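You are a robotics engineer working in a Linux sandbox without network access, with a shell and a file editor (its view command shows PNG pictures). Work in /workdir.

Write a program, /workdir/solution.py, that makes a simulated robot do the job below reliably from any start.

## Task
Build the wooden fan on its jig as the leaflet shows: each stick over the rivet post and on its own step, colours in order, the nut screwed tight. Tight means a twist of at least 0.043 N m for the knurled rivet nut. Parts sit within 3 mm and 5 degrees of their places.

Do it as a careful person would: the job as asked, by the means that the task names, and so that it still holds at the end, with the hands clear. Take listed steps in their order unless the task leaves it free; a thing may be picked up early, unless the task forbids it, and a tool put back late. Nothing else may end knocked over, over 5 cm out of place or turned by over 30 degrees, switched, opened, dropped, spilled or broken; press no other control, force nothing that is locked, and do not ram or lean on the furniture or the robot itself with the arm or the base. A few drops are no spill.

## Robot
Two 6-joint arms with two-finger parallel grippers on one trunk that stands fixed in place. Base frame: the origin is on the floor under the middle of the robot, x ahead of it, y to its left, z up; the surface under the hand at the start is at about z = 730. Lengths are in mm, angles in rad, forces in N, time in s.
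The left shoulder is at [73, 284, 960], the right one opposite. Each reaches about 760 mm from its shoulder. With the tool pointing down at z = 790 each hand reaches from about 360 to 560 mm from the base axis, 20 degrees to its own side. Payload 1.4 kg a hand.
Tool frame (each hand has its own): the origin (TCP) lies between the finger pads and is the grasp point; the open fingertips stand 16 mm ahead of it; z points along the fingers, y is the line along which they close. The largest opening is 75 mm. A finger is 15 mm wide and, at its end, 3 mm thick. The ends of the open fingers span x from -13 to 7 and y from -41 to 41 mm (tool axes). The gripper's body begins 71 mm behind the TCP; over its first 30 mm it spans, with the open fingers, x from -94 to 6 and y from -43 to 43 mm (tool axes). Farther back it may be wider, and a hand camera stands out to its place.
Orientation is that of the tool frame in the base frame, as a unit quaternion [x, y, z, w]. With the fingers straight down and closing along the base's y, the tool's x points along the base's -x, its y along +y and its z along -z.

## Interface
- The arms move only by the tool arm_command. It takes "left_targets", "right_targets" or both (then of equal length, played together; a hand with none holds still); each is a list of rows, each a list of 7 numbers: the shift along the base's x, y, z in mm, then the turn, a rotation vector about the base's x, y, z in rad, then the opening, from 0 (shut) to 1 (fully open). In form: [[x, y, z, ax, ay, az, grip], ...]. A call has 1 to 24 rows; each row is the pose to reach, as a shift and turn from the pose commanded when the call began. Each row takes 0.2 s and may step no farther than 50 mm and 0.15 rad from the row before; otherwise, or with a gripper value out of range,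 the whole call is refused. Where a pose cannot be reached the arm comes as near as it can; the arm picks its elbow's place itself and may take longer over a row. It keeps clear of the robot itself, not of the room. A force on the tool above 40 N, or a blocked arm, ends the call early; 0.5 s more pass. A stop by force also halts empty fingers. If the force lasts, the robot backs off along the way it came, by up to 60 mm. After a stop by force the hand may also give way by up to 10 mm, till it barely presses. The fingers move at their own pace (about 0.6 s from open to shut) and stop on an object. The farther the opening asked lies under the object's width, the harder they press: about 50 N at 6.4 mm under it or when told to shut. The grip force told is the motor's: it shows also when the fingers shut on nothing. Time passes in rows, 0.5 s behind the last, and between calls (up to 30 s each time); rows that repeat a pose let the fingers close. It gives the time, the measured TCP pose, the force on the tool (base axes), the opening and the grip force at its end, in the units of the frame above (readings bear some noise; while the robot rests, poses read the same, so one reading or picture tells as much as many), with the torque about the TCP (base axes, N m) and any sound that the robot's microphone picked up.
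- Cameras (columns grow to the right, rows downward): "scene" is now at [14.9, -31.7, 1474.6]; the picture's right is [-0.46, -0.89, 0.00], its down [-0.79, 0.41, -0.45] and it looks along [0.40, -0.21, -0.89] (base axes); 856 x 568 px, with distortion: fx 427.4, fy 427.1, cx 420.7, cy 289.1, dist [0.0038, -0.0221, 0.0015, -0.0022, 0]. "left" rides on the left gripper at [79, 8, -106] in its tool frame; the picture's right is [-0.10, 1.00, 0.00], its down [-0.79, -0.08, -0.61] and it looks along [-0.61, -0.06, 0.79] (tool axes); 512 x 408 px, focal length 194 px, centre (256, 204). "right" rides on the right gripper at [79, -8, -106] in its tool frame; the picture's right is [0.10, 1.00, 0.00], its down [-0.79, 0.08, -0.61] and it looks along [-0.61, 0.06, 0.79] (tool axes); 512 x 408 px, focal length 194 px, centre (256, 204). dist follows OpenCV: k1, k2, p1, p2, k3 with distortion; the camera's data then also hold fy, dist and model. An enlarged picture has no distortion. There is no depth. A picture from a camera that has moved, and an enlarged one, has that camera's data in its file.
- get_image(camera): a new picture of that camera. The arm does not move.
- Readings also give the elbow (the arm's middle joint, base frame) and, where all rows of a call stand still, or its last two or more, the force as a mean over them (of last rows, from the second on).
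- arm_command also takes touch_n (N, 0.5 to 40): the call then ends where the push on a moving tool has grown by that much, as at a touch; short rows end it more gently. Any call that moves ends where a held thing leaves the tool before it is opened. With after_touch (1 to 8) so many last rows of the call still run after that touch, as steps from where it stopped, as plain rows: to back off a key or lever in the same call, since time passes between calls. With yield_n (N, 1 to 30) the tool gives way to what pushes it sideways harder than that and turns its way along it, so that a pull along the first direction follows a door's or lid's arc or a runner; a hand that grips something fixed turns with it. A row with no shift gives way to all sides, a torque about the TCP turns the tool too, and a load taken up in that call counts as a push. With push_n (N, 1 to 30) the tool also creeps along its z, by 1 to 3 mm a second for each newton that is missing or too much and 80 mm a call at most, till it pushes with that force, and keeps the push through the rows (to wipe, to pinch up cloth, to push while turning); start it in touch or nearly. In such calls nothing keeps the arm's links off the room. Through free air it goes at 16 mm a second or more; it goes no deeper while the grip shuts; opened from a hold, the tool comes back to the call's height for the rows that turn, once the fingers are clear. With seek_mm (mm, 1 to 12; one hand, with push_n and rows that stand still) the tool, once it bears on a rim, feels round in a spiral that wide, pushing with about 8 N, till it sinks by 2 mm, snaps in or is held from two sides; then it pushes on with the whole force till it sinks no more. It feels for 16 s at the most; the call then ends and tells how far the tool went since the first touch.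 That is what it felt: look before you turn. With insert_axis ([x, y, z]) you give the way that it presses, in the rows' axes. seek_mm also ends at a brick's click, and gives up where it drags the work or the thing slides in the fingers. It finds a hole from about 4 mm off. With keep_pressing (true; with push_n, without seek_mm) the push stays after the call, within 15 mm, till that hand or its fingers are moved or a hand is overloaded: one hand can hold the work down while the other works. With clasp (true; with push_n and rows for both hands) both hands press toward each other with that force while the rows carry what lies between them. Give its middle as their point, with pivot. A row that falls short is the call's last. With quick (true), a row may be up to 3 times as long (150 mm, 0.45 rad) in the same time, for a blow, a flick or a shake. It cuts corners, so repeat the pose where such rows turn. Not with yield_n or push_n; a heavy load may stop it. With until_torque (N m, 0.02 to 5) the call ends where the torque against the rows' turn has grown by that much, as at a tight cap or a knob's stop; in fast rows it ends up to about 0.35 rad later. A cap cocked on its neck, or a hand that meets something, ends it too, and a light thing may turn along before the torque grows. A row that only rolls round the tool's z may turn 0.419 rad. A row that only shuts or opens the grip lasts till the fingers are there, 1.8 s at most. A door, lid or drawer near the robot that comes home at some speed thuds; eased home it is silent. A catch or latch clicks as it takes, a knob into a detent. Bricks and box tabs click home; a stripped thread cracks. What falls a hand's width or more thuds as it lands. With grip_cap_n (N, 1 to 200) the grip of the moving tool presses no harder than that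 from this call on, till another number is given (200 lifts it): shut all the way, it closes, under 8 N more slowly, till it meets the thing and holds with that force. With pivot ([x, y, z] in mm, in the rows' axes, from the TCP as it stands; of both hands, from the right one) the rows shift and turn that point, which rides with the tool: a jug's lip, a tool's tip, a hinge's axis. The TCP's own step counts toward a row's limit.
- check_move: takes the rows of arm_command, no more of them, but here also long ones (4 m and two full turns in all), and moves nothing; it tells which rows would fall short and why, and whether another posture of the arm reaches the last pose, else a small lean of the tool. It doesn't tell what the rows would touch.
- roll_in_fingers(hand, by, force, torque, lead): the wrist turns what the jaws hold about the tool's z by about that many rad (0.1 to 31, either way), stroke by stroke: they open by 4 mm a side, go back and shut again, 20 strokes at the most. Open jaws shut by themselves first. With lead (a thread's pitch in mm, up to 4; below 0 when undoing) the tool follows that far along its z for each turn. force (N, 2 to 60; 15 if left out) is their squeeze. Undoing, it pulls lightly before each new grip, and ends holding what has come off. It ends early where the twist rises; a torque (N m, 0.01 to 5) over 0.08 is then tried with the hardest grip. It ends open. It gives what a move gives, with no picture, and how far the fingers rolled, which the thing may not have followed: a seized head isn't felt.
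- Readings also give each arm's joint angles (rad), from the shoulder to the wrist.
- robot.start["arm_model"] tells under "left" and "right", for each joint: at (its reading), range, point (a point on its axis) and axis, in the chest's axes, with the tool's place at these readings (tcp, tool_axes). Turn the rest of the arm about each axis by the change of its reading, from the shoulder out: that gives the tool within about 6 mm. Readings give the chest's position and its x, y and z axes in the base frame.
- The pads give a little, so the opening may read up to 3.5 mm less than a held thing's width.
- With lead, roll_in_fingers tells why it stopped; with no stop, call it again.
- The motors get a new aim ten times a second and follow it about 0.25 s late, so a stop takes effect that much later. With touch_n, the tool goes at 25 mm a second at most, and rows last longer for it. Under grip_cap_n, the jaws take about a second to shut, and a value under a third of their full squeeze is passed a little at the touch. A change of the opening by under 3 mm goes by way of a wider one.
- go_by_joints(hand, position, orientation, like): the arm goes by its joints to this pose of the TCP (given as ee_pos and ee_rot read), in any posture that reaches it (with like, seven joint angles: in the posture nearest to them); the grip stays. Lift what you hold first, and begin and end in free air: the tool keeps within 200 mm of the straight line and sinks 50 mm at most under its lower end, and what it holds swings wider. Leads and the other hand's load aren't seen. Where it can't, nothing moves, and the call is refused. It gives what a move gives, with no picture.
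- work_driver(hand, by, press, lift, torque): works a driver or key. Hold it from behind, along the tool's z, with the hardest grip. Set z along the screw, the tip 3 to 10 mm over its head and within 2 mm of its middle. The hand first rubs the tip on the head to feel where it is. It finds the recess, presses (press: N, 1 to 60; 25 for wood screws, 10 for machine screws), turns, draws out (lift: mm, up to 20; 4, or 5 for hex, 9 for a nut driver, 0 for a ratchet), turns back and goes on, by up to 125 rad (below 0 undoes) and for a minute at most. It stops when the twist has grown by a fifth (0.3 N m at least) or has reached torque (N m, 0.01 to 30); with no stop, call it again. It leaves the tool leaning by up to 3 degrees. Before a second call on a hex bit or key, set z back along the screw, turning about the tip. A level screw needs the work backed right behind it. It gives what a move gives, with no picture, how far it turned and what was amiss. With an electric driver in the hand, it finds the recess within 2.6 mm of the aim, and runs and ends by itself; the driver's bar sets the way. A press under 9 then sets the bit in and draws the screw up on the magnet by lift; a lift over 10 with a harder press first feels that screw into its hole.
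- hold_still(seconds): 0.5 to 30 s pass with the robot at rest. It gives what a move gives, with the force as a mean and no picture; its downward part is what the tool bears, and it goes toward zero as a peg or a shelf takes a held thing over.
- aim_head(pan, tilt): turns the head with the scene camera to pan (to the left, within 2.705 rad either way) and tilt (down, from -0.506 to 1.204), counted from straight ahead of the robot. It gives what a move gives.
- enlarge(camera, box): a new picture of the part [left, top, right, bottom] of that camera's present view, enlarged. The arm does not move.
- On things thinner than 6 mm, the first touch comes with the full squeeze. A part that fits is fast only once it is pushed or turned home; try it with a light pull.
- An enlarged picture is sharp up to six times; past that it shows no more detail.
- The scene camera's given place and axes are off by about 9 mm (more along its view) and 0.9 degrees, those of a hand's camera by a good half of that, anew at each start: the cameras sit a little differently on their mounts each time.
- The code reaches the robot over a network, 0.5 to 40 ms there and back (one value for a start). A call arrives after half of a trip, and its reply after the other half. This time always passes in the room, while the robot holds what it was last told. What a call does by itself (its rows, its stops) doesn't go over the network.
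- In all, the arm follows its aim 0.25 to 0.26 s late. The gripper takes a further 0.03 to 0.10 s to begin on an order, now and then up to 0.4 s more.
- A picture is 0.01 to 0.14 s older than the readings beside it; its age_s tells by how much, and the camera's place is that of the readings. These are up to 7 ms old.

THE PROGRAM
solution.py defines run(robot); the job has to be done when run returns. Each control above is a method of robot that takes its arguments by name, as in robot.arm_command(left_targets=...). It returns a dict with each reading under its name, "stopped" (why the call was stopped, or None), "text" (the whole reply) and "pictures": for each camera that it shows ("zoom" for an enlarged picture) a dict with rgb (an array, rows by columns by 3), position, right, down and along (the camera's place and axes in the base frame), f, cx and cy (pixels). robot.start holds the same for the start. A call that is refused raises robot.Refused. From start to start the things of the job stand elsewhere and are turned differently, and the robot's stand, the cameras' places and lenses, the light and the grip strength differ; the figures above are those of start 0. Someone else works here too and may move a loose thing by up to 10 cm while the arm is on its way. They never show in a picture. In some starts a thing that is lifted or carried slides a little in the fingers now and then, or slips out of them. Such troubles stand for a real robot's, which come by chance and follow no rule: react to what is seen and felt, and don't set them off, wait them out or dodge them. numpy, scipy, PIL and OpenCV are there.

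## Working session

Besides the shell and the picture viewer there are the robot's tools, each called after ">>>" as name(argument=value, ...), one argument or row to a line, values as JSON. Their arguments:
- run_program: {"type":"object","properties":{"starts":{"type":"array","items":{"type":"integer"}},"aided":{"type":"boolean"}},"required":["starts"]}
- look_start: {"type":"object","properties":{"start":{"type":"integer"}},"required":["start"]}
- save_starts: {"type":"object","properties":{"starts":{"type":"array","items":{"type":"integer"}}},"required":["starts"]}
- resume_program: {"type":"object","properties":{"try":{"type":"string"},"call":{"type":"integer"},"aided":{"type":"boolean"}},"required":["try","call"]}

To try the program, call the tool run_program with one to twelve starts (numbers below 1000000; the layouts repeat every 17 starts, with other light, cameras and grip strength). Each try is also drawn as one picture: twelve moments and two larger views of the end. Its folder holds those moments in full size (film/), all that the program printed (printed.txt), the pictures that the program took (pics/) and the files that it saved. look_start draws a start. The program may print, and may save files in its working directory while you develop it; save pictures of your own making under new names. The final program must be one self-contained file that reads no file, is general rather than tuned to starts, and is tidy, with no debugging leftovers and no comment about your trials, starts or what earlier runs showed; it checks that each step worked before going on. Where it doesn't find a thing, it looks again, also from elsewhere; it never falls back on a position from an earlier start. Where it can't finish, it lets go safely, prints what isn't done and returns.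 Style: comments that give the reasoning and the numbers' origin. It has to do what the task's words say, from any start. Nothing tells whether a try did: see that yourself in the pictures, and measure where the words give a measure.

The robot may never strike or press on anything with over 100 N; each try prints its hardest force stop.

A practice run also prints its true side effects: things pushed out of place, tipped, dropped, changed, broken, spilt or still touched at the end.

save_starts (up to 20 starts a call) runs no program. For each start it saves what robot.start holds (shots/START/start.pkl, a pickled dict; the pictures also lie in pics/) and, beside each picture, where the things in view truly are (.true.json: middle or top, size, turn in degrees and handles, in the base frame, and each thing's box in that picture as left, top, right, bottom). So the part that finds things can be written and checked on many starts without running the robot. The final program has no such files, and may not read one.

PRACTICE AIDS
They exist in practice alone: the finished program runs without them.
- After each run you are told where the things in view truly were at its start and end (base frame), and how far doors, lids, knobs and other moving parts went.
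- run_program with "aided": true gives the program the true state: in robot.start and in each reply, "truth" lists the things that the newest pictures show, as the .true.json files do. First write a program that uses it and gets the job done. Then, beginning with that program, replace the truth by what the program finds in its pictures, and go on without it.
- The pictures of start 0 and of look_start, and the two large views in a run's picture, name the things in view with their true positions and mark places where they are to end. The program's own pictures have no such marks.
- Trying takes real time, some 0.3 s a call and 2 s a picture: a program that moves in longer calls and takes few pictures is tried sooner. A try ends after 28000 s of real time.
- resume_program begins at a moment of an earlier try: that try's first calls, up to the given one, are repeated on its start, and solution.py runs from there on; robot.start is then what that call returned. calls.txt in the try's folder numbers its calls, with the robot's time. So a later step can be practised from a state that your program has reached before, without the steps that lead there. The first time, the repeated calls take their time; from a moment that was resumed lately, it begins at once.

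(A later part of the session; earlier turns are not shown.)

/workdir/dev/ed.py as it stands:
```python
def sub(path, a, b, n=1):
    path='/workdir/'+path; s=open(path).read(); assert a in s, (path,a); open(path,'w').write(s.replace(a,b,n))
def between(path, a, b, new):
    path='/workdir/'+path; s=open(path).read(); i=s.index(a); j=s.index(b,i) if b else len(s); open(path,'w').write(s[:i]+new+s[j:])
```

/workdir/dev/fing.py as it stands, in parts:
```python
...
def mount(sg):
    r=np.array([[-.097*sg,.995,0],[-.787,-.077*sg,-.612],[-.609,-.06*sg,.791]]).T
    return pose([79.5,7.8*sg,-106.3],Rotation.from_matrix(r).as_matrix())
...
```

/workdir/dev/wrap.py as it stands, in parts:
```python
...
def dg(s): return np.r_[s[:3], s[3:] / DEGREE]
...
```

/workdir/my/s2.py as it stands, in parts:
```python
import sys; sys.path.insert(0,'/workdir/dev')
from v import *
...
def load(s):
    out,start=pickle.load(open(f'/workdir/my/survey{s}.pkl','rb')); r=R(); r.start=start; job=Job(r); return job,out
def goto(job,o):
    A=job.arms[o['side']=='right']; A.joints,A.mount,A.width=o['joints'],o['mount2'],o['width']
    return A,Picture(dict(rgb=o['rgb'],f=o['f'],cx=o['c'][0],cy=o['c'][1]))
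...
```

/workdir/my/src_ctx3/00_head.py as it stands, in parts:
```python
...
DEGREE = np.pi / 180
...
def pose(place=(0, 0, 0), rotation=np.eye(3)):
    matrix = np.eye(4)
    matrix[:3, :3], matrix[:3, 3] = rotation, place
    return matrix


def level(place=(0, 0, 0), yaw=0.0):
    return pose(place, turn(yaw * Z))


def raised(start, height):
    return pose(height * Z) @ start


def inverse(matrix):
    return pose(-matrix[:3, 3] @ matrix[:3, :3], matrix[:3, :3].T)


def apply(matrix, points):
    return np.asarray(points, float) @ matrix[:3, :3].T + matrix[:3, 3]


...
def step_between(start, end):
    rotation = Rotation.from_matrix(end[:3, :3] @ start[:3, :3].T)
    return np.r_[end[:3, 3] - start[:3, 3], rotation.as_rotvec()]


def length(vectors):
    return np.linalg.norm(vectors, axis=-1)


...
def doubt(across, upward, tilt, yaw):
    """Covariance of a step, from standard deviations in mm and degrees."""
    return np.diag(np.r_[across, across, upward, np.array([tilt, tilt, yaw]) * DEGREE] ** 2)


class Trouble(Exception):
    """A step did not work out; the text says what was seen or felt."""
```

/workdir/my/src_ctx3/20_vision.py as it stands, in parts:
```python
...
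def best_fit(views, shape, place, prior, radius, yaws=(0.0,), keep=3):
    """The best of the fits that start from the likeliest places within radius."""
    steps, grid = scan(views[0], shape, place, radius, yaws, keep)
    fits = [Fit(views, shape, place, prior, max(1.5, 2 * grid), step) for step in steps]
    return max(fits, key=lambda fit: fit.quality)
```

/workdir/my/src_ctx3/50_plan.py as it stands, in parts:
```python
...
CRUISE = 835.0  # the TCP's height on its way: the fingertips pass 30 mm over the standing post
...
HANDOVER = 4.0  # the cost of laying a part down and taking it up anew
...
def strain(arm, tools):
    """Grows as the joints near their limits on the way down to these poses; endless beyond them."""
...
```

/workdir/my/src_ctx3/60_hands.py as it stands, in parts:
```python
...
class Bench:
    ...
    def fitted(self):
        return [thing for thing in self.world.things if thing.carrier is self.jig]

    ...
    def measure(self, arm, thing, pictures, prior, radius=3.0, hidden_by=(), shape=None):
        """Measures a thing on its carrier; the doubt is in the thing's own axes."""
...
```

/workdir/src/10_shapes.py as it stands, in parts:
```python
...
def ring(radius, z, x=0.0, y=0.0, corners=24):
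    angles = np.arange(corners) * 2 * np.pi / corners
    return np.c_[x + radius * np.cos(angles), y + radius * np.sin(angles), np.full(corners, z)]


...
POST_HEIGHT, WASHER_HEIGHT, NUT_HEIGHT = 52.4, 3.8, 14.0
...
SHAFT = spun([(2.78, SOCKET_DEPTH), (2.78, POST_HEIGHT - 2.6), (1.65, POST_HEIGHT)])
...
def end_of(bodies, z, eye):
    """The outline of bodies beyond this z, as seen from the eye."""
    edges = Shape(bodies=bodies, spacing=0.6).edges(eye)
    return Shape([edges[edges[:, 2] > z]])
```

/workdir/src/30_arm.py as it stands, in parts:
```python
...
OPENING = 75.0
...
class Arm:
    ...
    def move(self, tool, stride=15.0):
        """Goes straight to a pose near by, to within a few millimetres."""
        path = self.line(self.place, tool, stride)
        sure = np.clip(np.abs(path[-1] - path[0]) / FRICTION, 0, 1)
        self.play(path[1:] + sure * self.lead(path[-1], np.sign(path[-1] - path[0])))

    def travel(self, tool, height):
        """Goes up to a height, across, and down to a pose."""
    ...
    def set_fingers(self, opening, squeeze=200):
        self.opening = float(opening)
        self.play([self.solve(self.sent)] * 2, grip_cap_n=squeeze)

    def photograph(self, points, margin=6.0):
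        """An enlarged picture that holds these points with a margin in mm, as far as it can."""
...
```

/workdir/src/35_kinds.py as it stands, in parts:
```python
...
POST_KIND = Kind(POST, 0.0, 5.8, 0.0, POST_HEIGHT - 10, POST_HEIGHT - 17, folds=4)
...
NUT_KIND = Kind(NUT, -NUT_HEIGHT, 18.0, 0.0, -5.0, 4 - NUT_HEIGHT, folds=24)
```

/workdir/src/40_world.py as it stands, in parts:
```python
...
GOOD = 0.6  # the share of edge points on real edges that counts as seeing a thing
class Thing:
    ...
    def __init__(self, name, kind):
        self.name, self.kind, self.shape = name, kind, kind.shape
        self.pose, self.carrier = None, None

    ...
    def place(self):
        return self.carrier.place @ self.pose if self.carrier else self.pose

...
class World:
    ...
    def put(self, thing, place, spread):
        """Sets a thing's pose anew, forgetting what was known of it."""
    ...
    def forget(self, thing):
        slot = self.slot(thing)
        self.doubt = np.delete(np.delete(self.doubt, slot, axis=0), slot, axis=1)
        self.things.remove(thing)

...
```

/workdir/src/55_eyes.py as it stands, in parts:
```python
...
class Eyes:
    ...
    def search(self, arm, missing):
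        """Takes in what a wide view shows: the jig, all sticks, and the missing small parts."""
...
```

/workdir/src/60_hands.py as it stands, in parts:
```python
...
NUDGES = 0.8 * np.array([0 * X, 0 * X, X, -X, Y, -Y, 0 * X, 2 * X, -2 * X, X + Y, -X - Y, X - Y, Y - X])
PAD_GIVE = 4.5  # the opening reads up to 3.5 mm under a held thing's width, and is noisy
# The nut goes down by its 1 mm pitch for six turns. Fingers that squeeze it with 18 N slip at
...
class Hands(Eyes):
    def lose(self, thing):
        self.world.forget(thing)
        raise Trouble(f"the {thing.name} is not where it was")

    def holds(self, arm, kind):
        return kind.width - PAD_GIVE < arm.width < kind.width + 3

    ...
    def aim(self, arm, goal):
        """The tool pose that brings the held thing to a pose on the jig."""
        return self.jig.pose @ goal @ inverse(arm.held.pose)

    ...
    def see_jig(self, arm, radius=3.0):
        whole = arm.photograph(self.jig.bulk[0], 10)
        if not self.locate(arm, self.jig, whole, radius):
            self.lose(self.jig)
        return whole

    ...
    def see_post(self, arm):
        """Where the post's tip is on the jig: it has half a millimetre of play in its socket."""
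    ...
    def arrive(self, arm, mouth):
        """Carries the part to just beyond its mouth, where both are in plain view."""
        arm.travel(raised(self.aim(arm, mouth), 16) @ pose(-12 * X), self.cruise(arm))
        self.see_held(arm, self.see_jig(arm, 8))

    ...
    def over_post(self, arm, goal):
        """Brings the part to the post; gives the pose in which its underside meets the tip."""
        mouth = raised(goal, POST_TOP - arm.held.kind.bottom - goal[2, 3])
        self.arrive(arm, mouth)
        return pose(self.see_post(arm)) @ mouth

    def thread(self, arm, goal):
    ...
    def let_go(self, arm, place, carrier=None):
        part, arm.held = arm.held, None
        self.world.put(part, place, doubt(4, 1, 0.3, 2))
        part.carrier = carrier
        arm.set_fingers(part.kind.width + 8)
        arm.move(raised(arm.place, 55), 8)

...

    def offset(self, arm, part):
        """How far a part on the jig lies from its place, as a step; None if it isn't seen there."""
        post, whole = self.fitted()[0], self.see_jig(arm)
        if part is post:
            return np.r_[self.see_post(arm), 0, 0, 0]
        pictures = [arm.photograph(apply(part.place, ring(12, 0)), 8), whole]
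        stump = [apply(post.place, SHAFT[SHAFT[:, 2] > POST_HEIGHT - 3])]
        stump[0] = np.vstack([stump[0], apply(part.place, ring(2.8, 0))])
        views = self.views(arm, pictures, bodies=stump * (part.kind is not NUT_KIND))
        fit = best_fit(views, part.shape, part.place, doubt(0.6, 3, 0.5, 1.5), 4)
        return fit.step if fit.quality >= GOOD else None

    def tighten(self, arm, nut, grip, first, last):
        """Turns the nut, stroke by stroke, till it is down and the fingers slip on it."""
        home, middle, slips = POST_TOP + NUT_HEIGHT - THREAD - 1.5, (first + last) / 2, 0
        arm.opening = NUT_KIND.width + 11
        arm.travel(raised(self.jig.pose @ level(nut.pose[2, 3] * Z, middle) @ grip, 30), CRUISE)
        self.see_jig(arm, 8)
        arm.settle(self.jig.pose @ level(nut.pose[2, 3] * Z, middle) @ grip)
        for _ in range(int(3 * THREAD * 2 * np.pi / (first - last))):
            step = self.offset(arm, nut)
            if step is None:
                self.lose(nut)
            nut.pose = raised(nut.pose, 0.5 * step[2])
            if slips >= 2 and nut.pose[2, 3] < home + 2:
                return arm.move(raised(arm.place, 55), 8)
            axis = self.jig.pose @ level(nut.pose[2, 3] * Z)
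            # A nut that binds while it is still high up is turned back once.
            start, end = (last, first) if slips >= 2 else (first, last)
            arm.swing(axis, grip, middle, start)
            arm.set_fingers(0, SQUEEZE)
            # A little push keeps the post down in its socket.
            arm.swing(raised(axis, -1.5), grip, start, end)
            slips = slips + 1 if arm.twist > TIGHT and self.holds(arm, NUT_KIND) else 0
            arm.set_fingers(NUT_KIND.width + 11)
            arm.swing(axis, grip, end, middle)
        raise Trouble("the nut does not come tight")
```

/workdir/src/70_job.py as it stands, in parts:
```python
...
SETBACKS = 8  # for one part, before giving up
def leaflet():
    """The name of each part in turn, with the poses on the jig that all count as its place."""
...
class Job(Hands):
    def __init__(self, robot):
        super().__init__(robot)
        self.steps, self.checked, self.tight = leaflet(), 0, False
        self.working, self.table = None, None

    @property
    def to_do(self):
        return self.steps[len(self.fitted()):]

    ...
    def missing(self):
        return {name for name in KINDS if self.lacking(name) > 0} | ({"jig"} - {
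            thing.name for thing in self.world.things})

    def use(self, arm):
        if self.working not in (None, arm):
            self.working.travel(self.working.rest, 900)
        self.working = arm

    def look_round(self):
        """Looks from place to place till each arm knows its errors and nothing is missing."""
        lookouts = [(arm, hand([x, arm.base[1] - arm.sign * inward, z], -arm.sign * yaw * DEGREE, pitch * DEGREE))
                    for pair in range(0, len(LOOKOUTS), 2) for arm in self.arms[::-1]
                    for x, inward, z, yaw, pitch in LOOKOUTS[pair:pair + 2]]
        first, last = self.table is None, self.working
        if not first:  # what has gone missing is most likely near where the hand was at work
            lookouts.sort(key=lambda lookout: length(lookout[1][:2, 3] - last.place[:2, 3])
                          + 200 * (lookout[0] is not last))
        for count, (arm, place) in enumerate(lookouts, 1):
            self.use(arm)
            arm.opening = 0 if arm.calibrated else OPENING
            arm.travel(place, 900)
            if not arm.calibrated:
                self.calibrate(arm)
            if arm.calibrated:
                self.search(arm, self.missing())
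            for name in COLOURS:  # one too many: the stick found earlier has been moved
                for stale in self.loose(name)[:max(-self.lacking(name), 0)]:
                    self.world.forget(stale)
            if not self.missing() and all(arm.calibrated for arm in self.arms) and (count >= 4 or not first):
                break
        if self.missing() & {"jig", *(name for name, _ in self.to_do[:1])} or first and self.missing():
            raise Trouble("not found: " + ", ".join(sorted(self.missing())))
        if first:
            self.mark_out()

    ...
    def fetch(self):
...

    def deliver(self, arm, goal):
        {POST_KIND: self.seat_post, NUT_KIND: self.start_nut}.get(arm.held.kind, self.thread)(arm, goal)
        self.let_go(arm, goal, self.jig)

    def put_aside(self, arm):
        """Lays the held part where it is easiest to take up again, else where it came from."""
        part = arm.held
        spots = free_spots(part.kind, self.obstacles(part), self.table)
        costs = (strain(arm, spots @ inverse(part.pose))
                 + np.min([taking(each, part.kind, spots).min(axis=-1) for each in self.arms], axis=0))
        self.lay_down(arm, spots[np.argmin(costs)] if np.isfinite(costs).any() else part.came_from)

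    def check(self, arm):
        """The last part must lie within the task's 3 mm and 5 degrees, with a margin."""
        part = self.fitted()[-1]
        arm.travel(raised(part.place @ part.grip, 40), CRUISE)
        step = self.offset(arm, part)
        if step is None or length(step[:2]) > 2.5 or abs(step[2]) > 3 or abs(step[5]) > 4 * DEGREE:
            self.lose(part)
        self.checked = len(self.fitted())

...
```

```bash
cd /workdir && ls runs; cat my/src_ctx3/60*.py | sed -n 1,220p
```

```text
002_start0
003_start0
004_start0
004_start17
005_start0
005_start17
005_start34
005_start51
006_start0
006_start17
007_start0
007_start17
008_start0
009_start0
010_start0
011_start0
011_start17
012_start0
013_start0
013_start17
013_start34
014_start0
014_start17
015_start0
016_start0
017_start0
018_start24
018_start7
019_start0
020_start0
021_start0
022_start0
023_start0
024_start0
025_start0
025_start10
025_start13
025_start2
025_start3
025_start6
025_start7
025_start9


# ------------------------------------------------------------------------------------------
# Looking, picking up and putting in place.
# ------------------------------------------------------------------------------------------

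POST_TOP = POST_HEIGHT - SOCKET_DEPTH
# Where to aim, in mm off the measured place, when a part has not gone in at once.
NUDGES = [0 * X, 0 * X, X, -X, Y, -Y, 0 * X, 2 * X, -2 * X, X + Y, -X - Y, X - Y, Y - X]


class Bench:
    def __init__(self, robot):
        self.robot = robot
        self.arms = [Arm(robot, "left"), Arm(robot, "right")]
        self.arms[0].other, self.arms[1].other = self.arms[::-1]
        self.world = World(self.arms)
        self.jig, self.post = Thing("jig", JIG_KIND), Thing("post", POST_KIND)

    def views(self, arm, pictures, hidden_by=()):
        bodies = [apply(arm.place, body) for body in gripper_bulk(arm.width)]
        bodies += [body for thing in hidden_by if thing for body in thing.bulk]
        return [View(picture, arm.place @ arm.mount, bodies) for picture in pictures]

    def fitted(self):
        return [thing for thing in self.world.things if thing.carrier is self.jig]

    def calibrate(self, arm):
        """Finds where the camera sits on the hand from where it sees the open fingertips."""
        tips = end_of(fingers(arm.width, -14, 0.65, 8.3), TIP - 24, arm.mount[:3, 3])
        view = View(arm.photograph(apply(arm.place, tips.lines[0][:, :3]), 16), arm.mount)
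        fit = max((best_fit([view], tips, pose(z * Z), doubt(8, 5, 0.3, 0.5), 16, keep=5)
                   for z in range(-12, 13, 6)), key=lambda fit: fit.quality)
        # A fit on a finger's ridge instead of its outline gets three quarters of the edges.
        arm.calibrated = fit.quality > 0.86
        if arm.calibrated:
            arm.mount = inverse(fit.pose) @ arm.mount

    def locate(self, arm, thing, pictures, radius=5.0, yaws=(0.0,)):
        """Measures a loose thing near where it is thought to be; tells whether it was there."""
        self.world.loosen(thing, doubt(radius / 4, 0.01, 0.01, 0.2 + np.ptp(yaws) / DEGREE / 4))
        prior = self.world.expect(arm, thing)
        others = [arm.held] + (self.fitted() if thing is self.jig else [])
        radius += 2 * np.sqrt(max(prior[0, 0], prior[1, 1]))
        fit = best_fit(self.views(arm, pictures, others), thing.shape, thing.pose, prior, radius, yaws)
        if fit.quality >= GOOD:
            self.world.learn(arm, thing, fit)
        return fit.quality >= GOOD

    def measure(self, arm, thing, pictures, prior, radius=3.0, hidden_by=(), shape=None):
        """Measures a thing on its carrier; the doubt is in the thing's own axes."""
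        axes = np.kron(np.eye(2), thing.place[:3, :3])
        fit = best_fit(self.views(arm, pictures, hidden_by), shape or thing.shape, thing.place,
                       axes @ prior @ axes.T, radius)
        if fit.quality >= GOOD:
            thing.pose = inverse(thing.carrier.place) @ fit.pose
        return fit.quality >= GOOD

    def close_up(self, arm, thing, margin):
        corners = thing.kind.corners
        if thing.carrier is arm:
            corners = corners[corners[:, 0] < 40]
        return arm.photograph(apply(thing.place, corners), margin)

    def overview(self, arm):
        return arm.photograph(self.jig.bulk[0], 10)

    def pick(self, arm, thing, grip):
        kind = thing.kind
        arm.opening = kind.width + 19
        arm.travel(raised(thing.pose @ grip, 45), CRUISE)
        yaws = np.arange(-4, 5, 2) * DEGREE if kind.folds < 12 else (0.0,)
        if not self.locate(arm, thing, [self.close_up(arm, thing, 18)], 8, yaws):
            raise Trouble(f"the {thing.name} is not where it was")
        # Over a floor, the fingers are lined up just above it and then set down on it.
        hover = kind.bottom - kind.ends + 2.5 if lies_flat(kind, thing.pose) else 0.0
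        for _ in range(4):
            arm.settle(raised(thing.pose @ grip, hover))
            if not self.locate(arm, thing, [self.close_up(arm, thing, 8)], 3):
                raise Trouble(f"the {thing.name} is not where it was")
            miss = step_between(raised(thing.pose @ grip, hover), arm.place)
            if length(miss[:2]) < 2.0 and abs(miss[2]) < 1.0:
                break
        if hover:
            arm.sink(raised(thing.pose @ grip, hover - 5), 1.2)
        held = inverse(arm.place) @ thing.pose
        arm.set_fingers(0)
        if not kind.width - 4.5 < arm.width < kind.width + 2:
            raise Trouble(f"the fingers closed to {arm.width:.1f} mm on the {thing.name}")
        held[1, 3] = 0
        thing.pose, thing.carrier, arm.held = held, arm, thing
        arm.move(raised(arm.place, 25))

    def aim(self, arm, goal):
        """The tool pose that brings the held thing to a pose on the jig."""
        return self.jig.pose @ goal @ inverse(arm.held.pose)

    def miss(self, arm, goal):
        return step_between(self.jig.pose @ goal, arm.held.place)

    def see_jig(self, arm, radius=3.0):
        whole = self.overview(arm)
        if not self.locate(arm, self.jig, [whole], radius):
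            raise Trouble("the jig is not where it was")
        return whole

    def see_held(self, arm, pictures, prior):
        if not self.measure(arm, arm.held, pictures, prior):
            raise Trouble(f"the {arm.held.name} is not seen in the fingers")

    def see_post(self, arm):
        """Measures the tip of the post, which has half a millimetre of play in its socket."""
        tip = end_of([SHAFT], POST_HEIGHT - 7, apply(inverse(self.post.place) @ arm.place, arm.mount[:3, 3]))
        picture = arm.photograph(apply(self.post.place, SHAFT), 6)
        self.post.pose = pose(-SOCKET_DEPTH * Z)
        return self.measure(arm, self.post, [picture], doubt(0.8, 0.1, 0.1, 0.1), 2.0, [arm.held], tip)

    def arrive(self, arm, mouth):
        """Carries the part to just beyond its mouth, where both are in plain view."""
        beyond = raised(self.aim(arm, mouth), 16) @ pose(-12 * X)
        arm.travel(beyond, CRUISE + 25 * (arm.held is self.post))
        whole = self.see_jig(arm, 8)
        self.see_held(arm, [self.close_up(arm, arm.held, 14), whole], doubt(1.0, 0.7, 1.0, 2))

    def line_up(self, arm, goal):
        for _ in range(4):
            arm.settle(self.aim(arm, goal))
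            self.see_jig(arm)
            miss = self.miss(arm, goal)
            if length(miss[:2]) < 1.0 and abs(miss[2]) < 1.5 and abs(miss[5]) < 0.8 * DEGREE:
                return

    def engage(self, arm, mouth, depth):
        """Lowers the part from its mouth by depth. The arm is soft, so one that misses rests lightly."""
        for nudge in NUDGES:
            self.line_up(arm, pose(0.8 * nudge + 2 * Z) @ mouth)
            arm.sink(self.aim(arm, pose(0.8 * nudge - (depth + 2) * Z) @ mouth), 1.2)
            self.see_jig(arm)
            miss = self.miss(arm, mouth)
            if miss[2] < -0.7 * depth and length(miss[:2]) < 2.5:
                return
        raise Trouble(f"the {arm.held.name} does not go in")

    def seat_post(self, arm, goal):
        mouth = raised(goal, SOCKET_DEPTH)
        self.arrive(arm, mouth)
        self.engage(arm, mouth, SOCKET_DEPTH)
        self.let_go(arm, goal, self.jig)

    def over_post(self, arm, goal):
        """Brings the part to the post; gives the pose in which its underside meets the tip."""
        mouth = raised(goal, POST_TOP - arm.held.kind.bottom - goal[2, 3])
        self.arrive(arm, mouth)
        self.see_post(arm)
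        return pose(self.post.pose[:3, 3] * [1, 1, 0]) @ mouth

    def thread(self, arm, goal):
        mouth = self.over_post(arm, goal)
        # The fingertips reach below the part, so it is let go where they are just clear.
        tips = apply(inverse(arm.held.pose), np.vstack(fingers(arm.width, 0, 0, 3)))
        drop = max(arm.held.kind.bottom - tips[:, 2].min(), 0) + 0.5
        way = mouth[2, 3] - goal[2, 3] - drop
        self.engage(arm, mouth, min(way, 8))
        arm.sink(self.aim(arm, raised(mouth, -way)))
        self.let_go(arm, goal, self.jig)

    def let_go(self, arm, place, carrier=None):
        thing = arm.held
        arm.set_fingers(thing.kind.width + 8)
        arm.held = None
        self.world.put(thing, place, doubt(4, 0.3, 0.1, 2))
        thing.carrier = carrier
        arm.move(raised(arm.place, 55), 8)

    def lay_down(self, arm, spot):
        kind = arm.held.kind
        tool = raised(spot, max(kind.bottom - kind.ends, 0)) @ inverse(arm.held.pose)
        arm.travel(raised(tool, 25), CRUISE)
        arm.settle(raised(tool, 3))
        arm.sink(raised(tool, -3), 1.2)
        self.let_go(arm, spot)
```

```bash
cd /workdir && cat > /tmp/e.py <<'EOF'
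import sys; sys.path.insert(0,'/workdir/dev')
from ed import *
open('/workdir/src/50_plan.py','a').write('''

def best_stroke(arms, axis):
    """The arm, the grip and the yaws (from, to) for the easiest long turn about an upright axis."""
    yaws, strokes = np.arange(0, 540, 15) * DEGREE, []
    for arm in arms:
        for pitch in (-8, 0, 8, 16):
            grip = NUT_KIND.grip(0, pitch * DEGREE, 0)
            costs = strain(arm, np.array([axis @ level(yaw=yaw) @ grip for yaw in yaws]))
            strokes += [(costs[end:end + span + 1].max() + (pitch / 8) ** 2 + 50 / span,
                         arm, grip, yaws[end + span], yaws[end])
                        for end in range(24) for span in range(3, 12)]
    cost, *stroke = min(strokes, key=lambda stroke: stroke[0])
    if cost == np.inf:
        raise Trouble("neither arm can turn the nut")
    return stroke
''')
between('src/60_hands.py','    def see_post(self, arm):','    def arrive(', '''    def see_post(self, arm):
        """Where the post's tip is on the jig, or None: it has half a millimetre of play in its socket."""
        post = self.fitted()[0]
        tip = end_of([SHAFT], POST_HEIGHT - 7, apply(inverse(post.place) @ arm.place, arm.mount[:3, 3]))
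        picture = arm.photograph(apply(post.place, SHAFT), 6)
        fit = self.measure(arm, post, [picture], doubt(0.8, 0.1, 0.1, 0.1), 2.0, [arm.held], tip)
        return apply(inverse(self.jig.pose), fit.pose[:3, 3]) * [1, 1, 0] if fit.quality >= GOOD else None

''')
sub('src/60_hands.py','''        return pose(self.see_post(arm)) @ mouth
''','''        play = self.see_post(arm)
        if play is None:
            raise Trouble("the post is not seen in its socket")
        return pose(play) @ mouth
''')
sub('src/60_hands.py','''        part, arm.held = arm.held, None
        self.world.put(part, place, doubt(4, 1, 0.3, 2))
''','''        part, arm.held = arm.held, None
        self.world.forget(part)  # so that the parts on the jig stay listed from the bottom up
        self.world.put(part, place, doubt(4, 1, 0.3, 2))
''')
between('src/60_hands.py','    def offset(self, arm, part):','    def tighten(', '''    def offset(self, arm, part):
        """How far a part on the jig lies from its place, as a step; None if it isn't seen there."""
        post, whole = self.fitted()[0], self.see_jig(arm)
        if part is post:
            play = self.see_post(arm)
            return None if play is None else np.r_[play, 0, 0, 0]
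        pictures = [arm.photograph(apply(part.place, ring(12, 0)), 8), whole]
        stump = np.vstack([apply(post.place, ring(2.8, POST_HEIGHT)), apply(part.place, ring(2.8, 0))])
        views = self.views(arm, pictures, bodies=[] if part.kind is NUT_KIND else [stump])
        fit = best_fit(views, part.shape, part.place, doubt(0.6, 3, 0.5, 1.5), 4)
        return fit.step if fit.quality >= GOOD else None

''')
sub('src/40_world.py','self.pose, self.carrier = None, None','self.pose, self.carrier, self.came_from = None, None, None')
sub('src/70_job.py','''        self.steps, self.checked, self.tight = leaflet(), 0, False
        self.working, self.table = None, None
''','''        self.steps, self.tight = leaflet(), False
        self.working, self.table = self.arms[0], None
        self.unchecked = None  # the arm that has just fitted a part, and its pose over the jig
''')
sub('src/70_job.py','''        if self.working not in (None, arm):
''','''        if self.working is not arm:
''')
between('src/70_job.py','    def deliver(self, arm, goal):','    def put_aside(', '''    def deliver(self, arm, goal):
        {POST_KIND: self.seat_post, NUT_KIND: self.start_nut}.get(arm.held.kind, self.thread)(arm, goal)
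        self.unchecked = arm, inverse(self.jig.pose) @ raised(arm.place, CLEAR)
        self.let_go(arm, goal, self.jig)

''')
between('src/70_job.py','    def check(self, arm):',None, '''    def check(self, arm, above):
        """The last part must lie within the task's 3 mm and 5 degrees, with a margin."""
        self.use(arm)
        if length(step_between(self.jig.pose @ above, arm.place)[:3]) > 20:
            arm.travel(self.jig.pose @ above, CRUISE)
        part = self.fitted()[-1]
        step, self.unchecked = self.offset(arm, part), None
        if step is None or length(step[:2]) > 2.5 or abs(step[2]) > 3 or abs(step[5]) > 4 * DEGREE:
            self.lose(part)

    def advance(self, setbacks):
        """Does the next thing, whatever state the last one has left."""
        holding = next((arm for arm in self.arms if arm.held), None)
        if self.table is None or self.missing() & self.needed():
            self.look_round()
        elif holding:
            self.use(holding)
            goals = self.to_do[0][1]
            costs = strain(holding, self.aim(holding, goals))
            if setbacks % 3 and costs.min() < 2 * HANDOVER:
                self.deliver(holding, goals[np.argmin(costs)])
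            else:
                self.put_aside(holding)
        elif self.unchecked:
            self.check(*self.unchecked)
        elif self.to_do:
            self.fetch()
        else:
            nut = self.fitted()[-1]
            arm, *stroke = best_stroke(self.arms, self.jig.pose @ level(nut.pose[2, 3] * Z))
            self.use(arm)
            self.tighten(arm, nut, *stroke)
            self.tight = True

    def withdraw(self):
        """After a setback: finds out whether the part is still held, and lifts the hand clear."""
        arm = self.working
        if arm.held:
            arm.set_fingers(0)
            if not self.holds(arm, arm.held.kind):
                self.world.forget(arm.held)
                arm.held = None
        if not arm.held:
            arm.set_fingers(min(arm.width + 8, OPENING))
        arm.move(raised(arm.place, max(CRUISE + 25 - arm.place[2, 3], 1)), 8)

    def work(self, refused):
        setbacks = [0] * (len(self.steps) + 1)
        while not self.tight:
            stage = len(self.fitted())
            try:
                if setbacks[stage] and self.stuck:
                    self.withdraw()
                self.stuck = False
                self.advance(setbacks[stage])
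            except (Trouble, refused) as trouble:
                print(f"Setback: {trouble}.")
                self.stuck = True
                setbacks[len(self.fitted())] += 1
                if max(setbacks) > SETBACKS:
                    return
''')
between('src/70_job.py','    def work(self, refused):',None, '''    def work(self):
        setbacks, went_well = [0] * (len(self.steps) + 1), True
        while not self.tight and max(setbacks) <= SETBACKS:
            went_well = (went_well or self.attempt(self.withdraw)) and self.attempt(
                self.advance, setbacks[len(self.fitted())])
            setbacks[len(self.fitted())] += not went_well

    def attempt(self, action, *arguments):
        try:
            action(*arguments)
        except (Trouble, self.working.robot.Refused) as trouble:
            print(f"Setback: {trouble}.")
            return False
        return True

    def leave(self, arm):
        """Sets down whatever the hand still holds, and takes it clear."""
        self.use(arm)
        self.withdraw()
        if arm.held:
            self.attempt(self.put_aside, arm)
        arm.travel(arm.rest, 900)


def run(robot):
    job = Job(robot)
    for arm in job.arms:
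        job.attempt(arm.travel, arm.rest, 940)
    job.work()
    for arm in job.arms:
        if arm is job.working or arm.held:
            job.attempt(job.leave, arm)
    if not job.tight:
        print("Not done: " + ", ".join([f"fit the {name}" for name, _ in job.to_do] + ["tighten the nut."]))
''')
sub('src/70_job.py','''    def use(self, arm):''','''    def needed(self):
        return {"jig", *(name for name, _ in self.to_do[:1])}

    def use(self, arm):''')
sub('src/70_job.py','''self.missing() & {"jig", *(name for name, _ in self.to_do[:1])} or first''','''self.missing() & self.needed() or first''')
sub('src/60_hands.py','''PAD_GIVE = 4.5''','''CLEAR = 55.0  # a lift that takes the fingertips from the plate to above the post
PAD_GIVE = 4.5''')
sub('src/60_hands.py','raised(arm.place, 55)','raised(arm.place, CLEAR)',2)
EOF
python3 /tmp/e.py && dev/build.sh && cat dev/x7.py dev/seed.py && python3 - <<'EOF'
import pickle,numpy as np
for s in range(17):
    d=pickle.load(open(f'/workdir/shots/{s}/start.pkl','rb')); print(s,d['left_ee_pos'],d['right_ee_pos'])
L=pickle.load(open('/workdir/my/layouts.pkl','rb')); print(type(L), L[0])
EOF
```

```text
def main(robot):
    job = Job(robot); out = []
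    for A in job.arms: A.travel(A.rest, 940)
    for A, swings in zip(job.arms[::-1], (((55, 0), (25, 0), (0, 0), (12, -45)), ((-55, 0), (-20, 0), (15, 0), (45, 0)))):
        job.use(A); log('cal', job.calibrate(A)); A.opening = 0
        for s, y in swings:
            A.travel(hand(A.base + turn(s * DEGREE * Z) @ [290, 0, 0], (s + y) * DEGREE), 940)
            p = A.panorama(); cv2.imwrite(f'pano{len(out)}.png', p.rgb[:, :, ::-1].astype(np.uint8))
            out.append(dict(side=A.side, joints=A.joints, mount=A.mount, width=A.width, f=p.focal, c=p.centre + .5))
    pickle.dump((out, robot.start), open('data.pkl', 'wb'))

def seed(job, layout):
    for name, place in pickle.load(open('/workdir/my/layouts.pkl', 'rb'))[layout]:
        t = {'jig': job.jig, 'post': job.post}.get(name) or Thing(name, KINDS[name])
        job.world.put(t, place, doubt(3, .3, .1, 1.5))
    job.mark_out()
0 [269.3, -8.3, 949.3] [157.5, -534.6, 1015.4]
1 [270.0, 34.9, 948.8] [359.8, -298.8, 946.5]
2 [356.5, 476.5, 950.7] [384.1, -270.5, 947.3]
3 [327.9, 222.5, 947.6] [314.3, -108.7, 983.6]
4 [271.9, 0.5, 951.0] [268.4, -327.7, 947.4]
5 [262.4, 76.2, 988.1] [337.1, -203.8, 948.0]
6 [362.7, 158.7, 949.2] [281.7, -179.6, 1011.0]
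7 [318.5, 91.3, 948.4] [342.1, -289.7, 946.6]
8 [312.8, 360.3, 945.5] [287.4, -270.0, 1003.3]
9 [325.0, 66.1, 950.1] [352.7, -290.0, 947.0]
10 [307.3, 375.7, 944.8] [188.9, -531.8, 945.9]
11 [315.4, 348.3, 943.3] [156.9, -536.7, 999.4]
12 [395.2, 399.6, 941.1] [279.8, -278.0, 998.3]
13 [310.4, 366.7, 947.1] [175.9, -528.3, 946.3]
14 [271.5, 29.8, 949.5] [306.3, -300.0, 946.5]
15 [316.2, 346.4, 946.4] [242.0, -362.8, 946.2]
16 [380.5, 432.0, 949.2] [359.8, -307.3, 948.2]
<class 'list'> [('jig', array([[   1.,    0.,    0.,  317.],
       [   0.,    1.,    0., -225.],
       [   0.,    0.,    1.,  742.],
       [   0.,    0.,    0.,    1.]])), ('orange', array([[ 6.123234e-17,  1.000000e+00,  0.000000e+00,  3.050000e+02],
       [-1.000000e+00,  6.123234e-17,  0.000000e+00,  1.545000e+02],
       [ 0.000000e+00,  0.000000e+00,  1.000000e+00,  7.502000e+02],
       [ 0.000000e+00,  0.000000e+00,  0.000000e+00,  1.000000e+00]])), ('red', array([[ 6.123234e-17,  1.000000e+00,  0.000000e+00,  3.470000e+02],
       [-1.000000e+00,  6.123234e-17,  0.000000e+00,  1.545000e+02],
       [ 0.000000e+00,  0.000000e+00,  1.000000e+00,  7.502000e+02],
       [ 0.000000e+00,  0.000000e+00,  0.000000e+00,  1.000000e+00]])), ('blue', array([[ 6.123234e-17,  1.000000e+00,  0.000000e+00,  3.890000e+02],
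       [-1.000000e+00,  6.123234e-17,  0.000000e+00,  1.545000e+02],
       [ 0.000000e+00,  0.000000e+00,  1.000000e+00,  7.502000e+02],
       [ 0.000000e+00,  0.000000e+00,  0.000000e+00,  1.000000e+00]])), ('guard', array([[ 6.123234e-17,  1.000000e+00,  0.000000e+00,  4.310000e+02],
       [-1.000000e+00,  6.123234e-17,  0.000000e+00,  1.545000e+02],
       [ 0.000000e+00,  0.000000e+00,  1.000000e+00,  7.516000e+02],
       [ 0.000000e+00,  0.000000e+00,  0.000000e+00,  1.000000e+00]])), ('yellow', array([[ 6.123234e-17,  1.000000e+00,  0.000000e+00,  4.730000e+02],
       [-1.000000e+00,  6.123234e-17,  0.000000e+00,  1.545000e+02],
       [ 0.000000e+00,  0.000000e+00,  1.000000e+00,  7.502000e+02],
       [ 0.000000e+00,  0.000000e+00,  0.000000e+00,  1.000000e+00]])), ('green', array([[ 6.123234e-17,  1.000000e+00,  0.000000e+00,  5.150000e+02],
       [-1.000000e+00,  6.123234e-17,  0.000000e+00,  1.545000e+02],
       [ 0.000000e+00,  0.000000e+00,  1.000000e+00,  7.502000e+02],
       [ 0.000000e+00,  0.000000e+00,  0.000000e+00,  1.000000e+00]])), ('orange', array([[ 6.97564737e-02,  9.97564050e-01,  0.00000000e+00,
         3.11691534e+02],
       [-9.97564050e-01,  6.97564737e-02,  0.00000000e+00,
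        -4.48485410e+02],
       [ 0.00000000e+00,  0.00000000e+00,  1.00000000e+00,
         7.50200000e+02],
       [ 0.00000000e+00,  0.00000000e+00,  0.00000000e+00,
         1.00000000e+00]])), ('blue', array([[ 6.97564737e-02,  9.97564050e-01,  0.00000000e+00,
         3.53589224e+02],
       [-9.97564050e-01,  6.97564737e-02,  0.00000000e+00,
        -4.45555638e+02],
       [ 0.00000000e+00,  0.00000000e+00,  1.00000000e+00,
         7.50200000e+02],
       [ 0.00000000e+00,  0.00000000e+00,  0.00000000e+00,
         1.00000000e+00]])), ('red', array([[ 6.97564737e-02,  9.97564050e-01,  0.00000000e+00,
         3.95486914e+02],
       [-9.97564050e-01,  6.97564737e-02,  0.00000000e+00,
        -4.42625866e+02],
       [ 0.00000000e+00,  0.00000000e+00,  1.00000000e+00,
         7.50200000e+02],
       [ 0.00000000e+00,  0.00000000e+00,  0.00000000e+00,
         1.00000000e+00]])), ('guard', array([[ 6.97564737e-02,  9.97564050e-01,  0.00000000e+00,
         4.37384604e+02],
       [-9.97564050e-01,  6.97564737e-02,  0.00000000e+00,
        -4.39696094e+02],
       [ 0.00000000e+00,  0.00000000e+00,  1.00000000e+00,
         7.51600000e+02],
       [ 0.00000000e+00,  0.00000000e+00,  0.00000000e+00,
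         1.00000000e+00]])), ('yellow', array([[ 6.97564737e-02,  9.97564050e-01,  0.00000000e+00,
         4.79282294e+02],
       [-9.97564050e-01,  6.97564737e-02,  0.00000000e+00,
        -4.36766322e+02],
       [ 0.00000000e+00,  0.00000000e+00,  1.00000000e+00,
         7.50200000e+02],
       [ 0.00000000e+00,  0.00000000e+00,  0.00000000e+00,
         1.00000000e+00]])), ('green', array([[ 6.97564737e-02,  9.97564050e-01,  0.00000000e+00,
         5.21179984e+02],
       [-9.97564050e-01,  6.97564737e-02,  0.00000000e+00,
        -4.33836550e+02],
       [ 0.00000000e+00,  0.00000000e+00,  1.00000000e+00,
         7.50200000e+02],
       [ 0.00000000e+00,  0.00000000e+00,  0.00000000e+00,
         1.00000000e+00]])), ('post', array([[ 9.99390827e-01, -3.48994967e-02,  0.00000000e+00,
         2.23000000e+02],
       [ 3.48994967e-02,  9.99390827e-01,  0.00000000e+00,
        -2.29000000e+02],
       [ 0.00000000e+00,  0.00000000e+00,  1.00000000e+00,
         7.30000000e+02],
       [ 0.00000000e+00,  0.00000000e+00,  0.00000000e+00,
         1.00000000e+00]])), ('washer', array([[ 6.123234e-17,  1.000000e+00,  0.000000e+00,  2.550000e+02],
       [-1.000000e+00,  6.123234e-17,  0.000000e+00,  1.300000e+02],
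       [ 0.000000e+00,  0.000000e+00,  1.000000e+00,  7.523000e+02],
       [ 0.000000e+00,  0.000000e+00,  0.000000e+00,  1.000000e+00]])), ('washer', array([[ 6.97564737e-02,  9.97564050e-01,  0.00000000e+00,
         2.72000000e+02],
       [-9.97564050e-01,  6.97564737e-02,  0.00000000e+00,
        -5.88000000e+02],
       [ 0.00000000e+00,  0.00000000e+00,  1.00000000e+00,
         7.52300000e+02],
       [ 0.00000000e+00,  0.00000000e+00,  0.00000000e+00,
         1.00000000e+00]])), ('nut', array([[   1.,    0.,    0.,  207.],
       [   0.,    1.,    0., -411.],
       [   0.,    0.,    1.,  744.],
       [   0.,    0.,    0.,    1.]]))]
```

```bash
cd /workdir && cat > my/s4.py <<'EOF'
import sys; sys.path.insert(0,'/workdir/my')
from s2 import *
L=pickle.load(open('/workdir/my/layouts.pkl','rb'))
for s in map(int,sys.argv[1].split(',')):
    job,out=load(s); print('== start',s)
    for i in map(int,sys.argv[2].split(',')):
        A,p=goto(job,out[i]); A.panorama=lambda:p; t=time.process_time(); before=list(job.world.things)
        job.search(A,job.missing())
        print(i,f'{time.process_time()-t:.1f}s new:',[x.name for x in job.world.things if x not in before],'missing',sorted(job.missing()),'off',A.offsets/DEGREE)
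        if not job.missing(): break
    res=[]
    for x in job.world.things:
        c=[T for n,T in L[s] if n==x.name]
        if not c: res.append(f'{x.name}@{x.pose[:3,3].round()}'); continue
        T=min(c,key=lambda T:length(T[:3,3]-x.pose[:3,3])); d=dg(step_between(T,x.pose))
        res.append(f'{x.name[:3]}({d[0]:.0f},{d[1]:.0f},{d[2]:.1f}'+(f',{d[5]:.0f}°)' if x.kind.folds==1 else ')'))
    print(' '.join(res),flush=True)
EOF
(timeout 560 python3 my/s4.py 0,2,3,6 2,1,5,6,0,3,4,7 > /tmp/a.txt 2>&1 &) ; timeout 560 python3 my/s4.py 7,9,10,13 2,1,5,6,0,3,4,7 > /tmp/b.txt 2>&1; sleep 20; cat /tmp/a.txt /tmp/b.txt
```

```text
== start 0
2 10.8s new: ['orange', 'red', 'orange', 'blue', 'blue', 'guard', 'red', 'yellow', 'guard', 'green', 'yellow', 'green', 'jig', 'post', 'washer'] missing ['nut', 'washer'] off [-0.32  0.05 -0.    1.98  0.6  -0.3 ]
1 7.8s new: ['washer'] missing ['nut'] off [ 0.54 -0.25  0.38  2.19  0.42 -1.79]
5 3.1s new: ['red', 'blue', 'guard', 'yellow'] missing ['nut'] off [-0.73 -3.44  3.07 -4.27 -2.38  0.39]
6 3.2s new: [] missing ['nut'] off [ 0.18 -2.48  1.93 -4.45 -2.68 -0.64]
0 2.3s new: [] missing ['nut'] off [-1.37  1.22 -1.42  2.74 -0.25 -2.63]
3 4.9s new: ['nut'] missing [] off [-1.19  1.16 -1.27  2.61 -0.13 -2.58]
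ora(-0,1,-0.1,0°) red(0,1,0.0,-0°) ora(-0,-1,-0.4,0°) blu(-0,-0,0.5,-0°) blu(-1,-0,0.1,0°) gua(-0,0,0.1,-0°) red(-1,0,0.3,0°) yel(-0,0,0.2,-0°) gua(-1,0,0.1,0°) gre(-0,0,0.1,-0°) yel(-1,1,0.4,0°) gre(-1,1,0.2,0°) jig(0,0,-0.3,-0°) pos(-2,3,-11.3) was(-1,2,0.4) was(1,1,-1.1) red(0,1,-0.1,-0°) blu(-0,1,-0.1,-0°) gua(-0,1,-0.3,0°) yel(-1,1,0.1,0°) nut(2,5,4.1)
== start 2
2 6.7s new: ['orange', 'blue', 'jig', 'washer', 'nut'] missing ['blue', 'green', 'guard', 'orange', 'post', 'red', 'washer', 'yellow'] off [ 0.06 -0.05  0.02  1.22 -0.88 -0.64]
1 8.7s new: ['red', 'guard', 'yellow', 'green'] missing ['blue', 'green', 'guard', 'orange', 'post', 'red', 'washer', 'yellow'] off [-0.09  0.   -0.    1.4  -0.96 -0.1 ]
5 6.9s new: ['orange', 'red', 'blue', 'guard', 'yellow', 'washer', 'post'] missing ['green'] off [-0.08 -0.03  0.07  1.57  1.33  0.04]
6 2.6s new: ['green'] missing [] off [-0.4  -0.04  0.12  1.78  1.05  1.13]
ora(-7,0,0.3,-0°) blu(-7,0,0.0,-0°) jig(-7,-0,-0.2,0°) was(-6,-1,-3.6) nut@[ 454. -439.  751.] red(-7,0,-0.2,-0°) gua(-7,0,-0.3,0°) yel(-7,0,-0.2,-0°) gre(-8,0,-0.4,0°) ora(-8,-0,-0.1,0°) red(-8,0,0.0,0°) blu(-8,0,-0.1,0°) gua(-8,0,-0.2,0°) yel(-8,0,0.0,0°) was(-7,0,-3.9) pos(-5,2,-4.3) gre(-8,0,-0.1,0°)
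== start 3
2 3.4s new: ['orange', 'blue', 'red', 'guard', 'yellow', 'green'] missing ['blue', 'green', 'guard', 'jig', 'nut', 'orange', 'post', 'red', 'washer', 'yellow'] off [ 0.04 -0.09  0.03 -1.57  1.2   0.27]
1 8.0s new: ['yellow', 'jig', 'washer'] missing ['blue', 'green', 'guard', 'nut', 'orange', 'post', 'red', 'washer'] off [ 0.26 -0.3  -0.25 -1.52  0.68 -1.94]
5 9.5s new: ['orange', 'red', 'blue', 'guard', 'yellow', 'green'] missing ['nut', 'post', 'washer'] off [ 0.65  0.24 -0.12  1.27  0.43 -1.22]
6 8.2s new: ['post', 'washer'] missing ['nut'] off [ 0.75  0.32 -0.25  1.29  0.03 -1.54]
0 3.3s new: [] missing ['nut'] off [ 0.69 -0.32 -0.05 -1.35  0.69 -1.31]
3 4.8s new: [] missing ['nut'] off [ 0.58 -0.12 -0.31 -1.26  0.88 -1.23]
4 2.6s new: ['nut'] missing [] off [ 0.93  0.36 -0.04  1.44  0.39 -1.54]
ora(4,5,-0.1,1°) blu(3,6,-0.1,1°) red(3,7,-0.1,1°) gua(3,8,-0.2,1°) yel(3,9,0.1,1°) gre(2,9,-0.1,1°) yel(-5,9,8.9,2°) jig(-2,6,-0.5,1°) was(7,5,-0.1) ora(-7,5,0.4,1°) red(-7,6,0.1,1°) blu(-7,7,0.0,1°) gua(-7,8,-0.2,1°) yel(-7,8,0.1,1°) gre(-7,9,-0.1,1°) pos(-5,10,-6.5) was(-6,4,-3.6) nut@[ 183. -185.  757.]
== start 6
2 7.1s new: ['orange', 'blue', 'red', 'jig', 'washer', 'nut'] missing ['blue', 'green', 'guard', 'orange', 'post', 'red', 'washer', 'yellow'] off [-0.03 -0.16 -0.07 -0.36  0.89  1.08]
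1 6.1s new: ['guard', 'yellow', 'green'] missing ['blue', 'green', 'guard', 'orange', 'post', 'red', 'washer', 'yellow'] off [-0.51  0.15 -0.34  0.01  0.74  2.13]
5 7.1s new: ['orange', 'red', 'blue', 'guard', 'yellow', 'green', 'washer'] missing ['post'] off [ 0.27  0.24 -0.28  1.2  -1.15 -0.45]
6 3.5s new: ['post'] missing [] off [ 0.29 -0.01 -0.14  1.33 -1.23 -0.29]
ora(-0,-1,0.1,0°) blu(-0,-1,0.1,0°) red(-0,-0,-0.2,0°) jig(-1,-0,-0.4,1°) was(1,-2,-1.3) nut@[ 537. -157.  747.] gua(-0,0,-0.3,1°) yel(-1,1,-0.0,1°) gre(-1,1,-0.3,1°) ora(-5,-1,0.3,0°) red(-6,-0,0.0,0°) blu(-6,-0,0.0,0°) gua(-6,0,-0.2,0°) yel(-6,1,0.2,0°) gre(-6,1,-0.1,1°) was(-4,-1,-2.7) pos(-5,-0,-4.7)
== start 7
2 5.8s new: ['orange', 'blue', 'red', 'guard', 'yellow', 'jig', 'washer', 'nut'] missing ['blue', 'green', 'guard', 'orange', 'post', 'red', 'washer', 'yellow'] off [-0.03 -0.18  0.12  0.9   0.1  -0.5 ]
1 7.9s new: ['green', 'post'] missing ['blue', 'green', 'guard', 'orange', 'red', 'washer', 'yellow'] off [ 0.29  0.14 -0.37  1.47 -0.31  0.  ]
5 5.2s new: ['orange', 'red', 'blue', 'guard', 'yellow', 'green', 'washer'] missing [] off [-0.1   0.12  0.22  1.96  0.52  0.65]
ora(-5,2,0.1,0°) blu(-5,2,0.3,0°) red(-5,2,0.3,0°) gua(-5,2,-0.2,0°) yel(-5,2,-0.1,0°) jig(-6,1,-0.3,0°) was(-4,1,-0.2) nut@[ 361. -273.  762.] gre(-6,2,-0.4,0°) pos(-6,6,-4.8) ora(-7,0,0.2,-2°) red(-7,-1,-0.1,-2°) blu(-7,-2,-0.1,-2°) gua(-7,-3,-0.6,-2°) yel(-8,-4,-0.2,-2°) gre(-8,-5,-0.6,-2°) was(-7,2,-2.3)
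== start 9
2 5.6s new: ['orange', 'blue', 'red', 'guard', 'jig', 'washer'] missing ['blue', 'green', 'guard', 'nut', 'orange', 'post', 'red', 'washer', 'yellow'] off [-0.   -0.09  0.01  1.46 -1.29 -0.59]
1 7.5s new: ['yellow', 'green', 'nut'] missing ['blue', 'green', 'guard', 'orange', 'post', 'red', 'washer', 'yellow'] off [ 0.07  0.11 -0.21  1.67 -1.57  1.3 ]
5 6.8s new: ['orange', 'red', 'blue', 'guard', 'washer', 'post'] missing ['green', 'yellow'] off [-0.13  0.12  0.31  3.67  0.76 -0.24]
6 2.7s new: ['yellow', 'green'] missing [] off [ 0.19  0.64 -0.56  4.2   0.39  2.04]
ora(-9,-1,0.4,0°) blu(-9,-1,0.0,0°) red(-9,-0,-0.1,0°) gua(-9,-0,-0.2,0°) jig(-11,-0,-0.4,1°) was(-7,-3,-5.1) yel(-9,0,-0.1,0°) gre(-9,1,-0.2,0°) nut@[ 633. -266.  749.] ora(-15,0,-0.1,1°) red(-15,1,0.0,1°) blu(-15,1,-0.1,1°) gua(-16,1,-0.2,1°) was(-15,-1,-1.8) pos(-13,3,-5.3) yel(-16,2,0.1,1°) gre(-16,2,-0.1,1°)
== start 10
2 10.5s new: ['orange', 'blue', 'red', 'guard', 'yellow', 'green', 'jig', 'washer', 'nut'] missing ['blue', 'green', 'guard', 'orange', 'post', 'red', 'washer', 'yellow'] off [ 0.08 -0.35 -0.61 -1.77 -2.72 -0.31]
1 8.2s new: ['orange', 'red', 'blue', 'guard'] missing ['green', 'post', 'washer', 'yellow'] off [-0.76 -0.02 -0.97 -1.76 -2.77  2.94]
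5 5.6s new: ['washer', 'post'] missing ['green', 'yellow'] off [-0.49  1.41 -1.26  0.71  0.65  2.36]
6 3.5s new: ['yellow', 'green'] missing [] off [-0.4   1.61 -1.63  2.37 -0.41  1.99]
ora(4,-5,-0.3,1°) blu(5,-4,-0.1,1°) red(5,-4,-0.1,1°) gua(6,-3,-0.0,1°) yel(6,-3,-0.1,1°) gre(6,-2,-0.1,1°) jig(4,-2,-0.3,0°) was(8,-5,-2.1) nut@[ 330. -264.  747.] ora(3,-1,0.0,0°) red(3,-1,0.1,0°) blu(3,-1,-0.0,0°) gua(3,-1,-0.1,0°) was(5,-3,-6.3) pos(6,-1,-3.3) yel(3,-1,0.2,-0°) gre(4,-1,-0.0,0°)
== start 13
2 9.4s new: ['orange', 'blue', 'red', 'guard', 'yellow', 'green', 'jig', 'nut'] missing ['blue', 'green', 'guard', 'orange', 'post', 'red', 'washer', 'yellow'] off [-0.22 -0.1   0.12  1.85  0.31 -0.39]
1 10.3s new: ['orange', 'red', 'blue', 'guard'] missing ['green', 'post', 'washer', 'yellow'] off [ 0.07  0.47 -0.46  2.21 -0.42 -0.13]
5 4.1s new: ['washer'] missing ['green', 'post', 'washer', 'yellow'] off [ 0.14  0.13 -0.23 -0.62 -0.68  0.04]
6 7.1s new: ['yellow', 'green', 'post'] missing ['washer'] off [-0.18  0.17 -0.32 -0.42 -1.18  0.68]
0 2.9s new: [] missing ['washer'] off [-0.46  0.26 -0.12  2.29 -0.46  0.23]
3 5.7s new: ['washer'] missing [] off [-0.21  0.46 -0.39  2.51 -0.43 -0.32]
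ora(-11,-1,0.4,-1°) blu(-11,-1,0.2,-1°) red(-11,-2,0.1,-1°) gua(-11,-2,0.0,-1°) yel(-11,-3,-0.1,-1°) gre(-11,-4,-0.1,-1°) jig(-7,-3,-0.6,-1°) nut@[321. -87. 742.] ora(0,-1,0.1,-1°) red(0,-2,0.2,-1°) blu(0,-3,0.2,-1°) gua(-0,-4,0.1,-1°) was(0,-1,0.5) yel(-0,-5,0.1,-1°) gre(-0,-6,-0.0,-1°) pos(4,-4,-7.3) was(-12,-1,-2.7)
```

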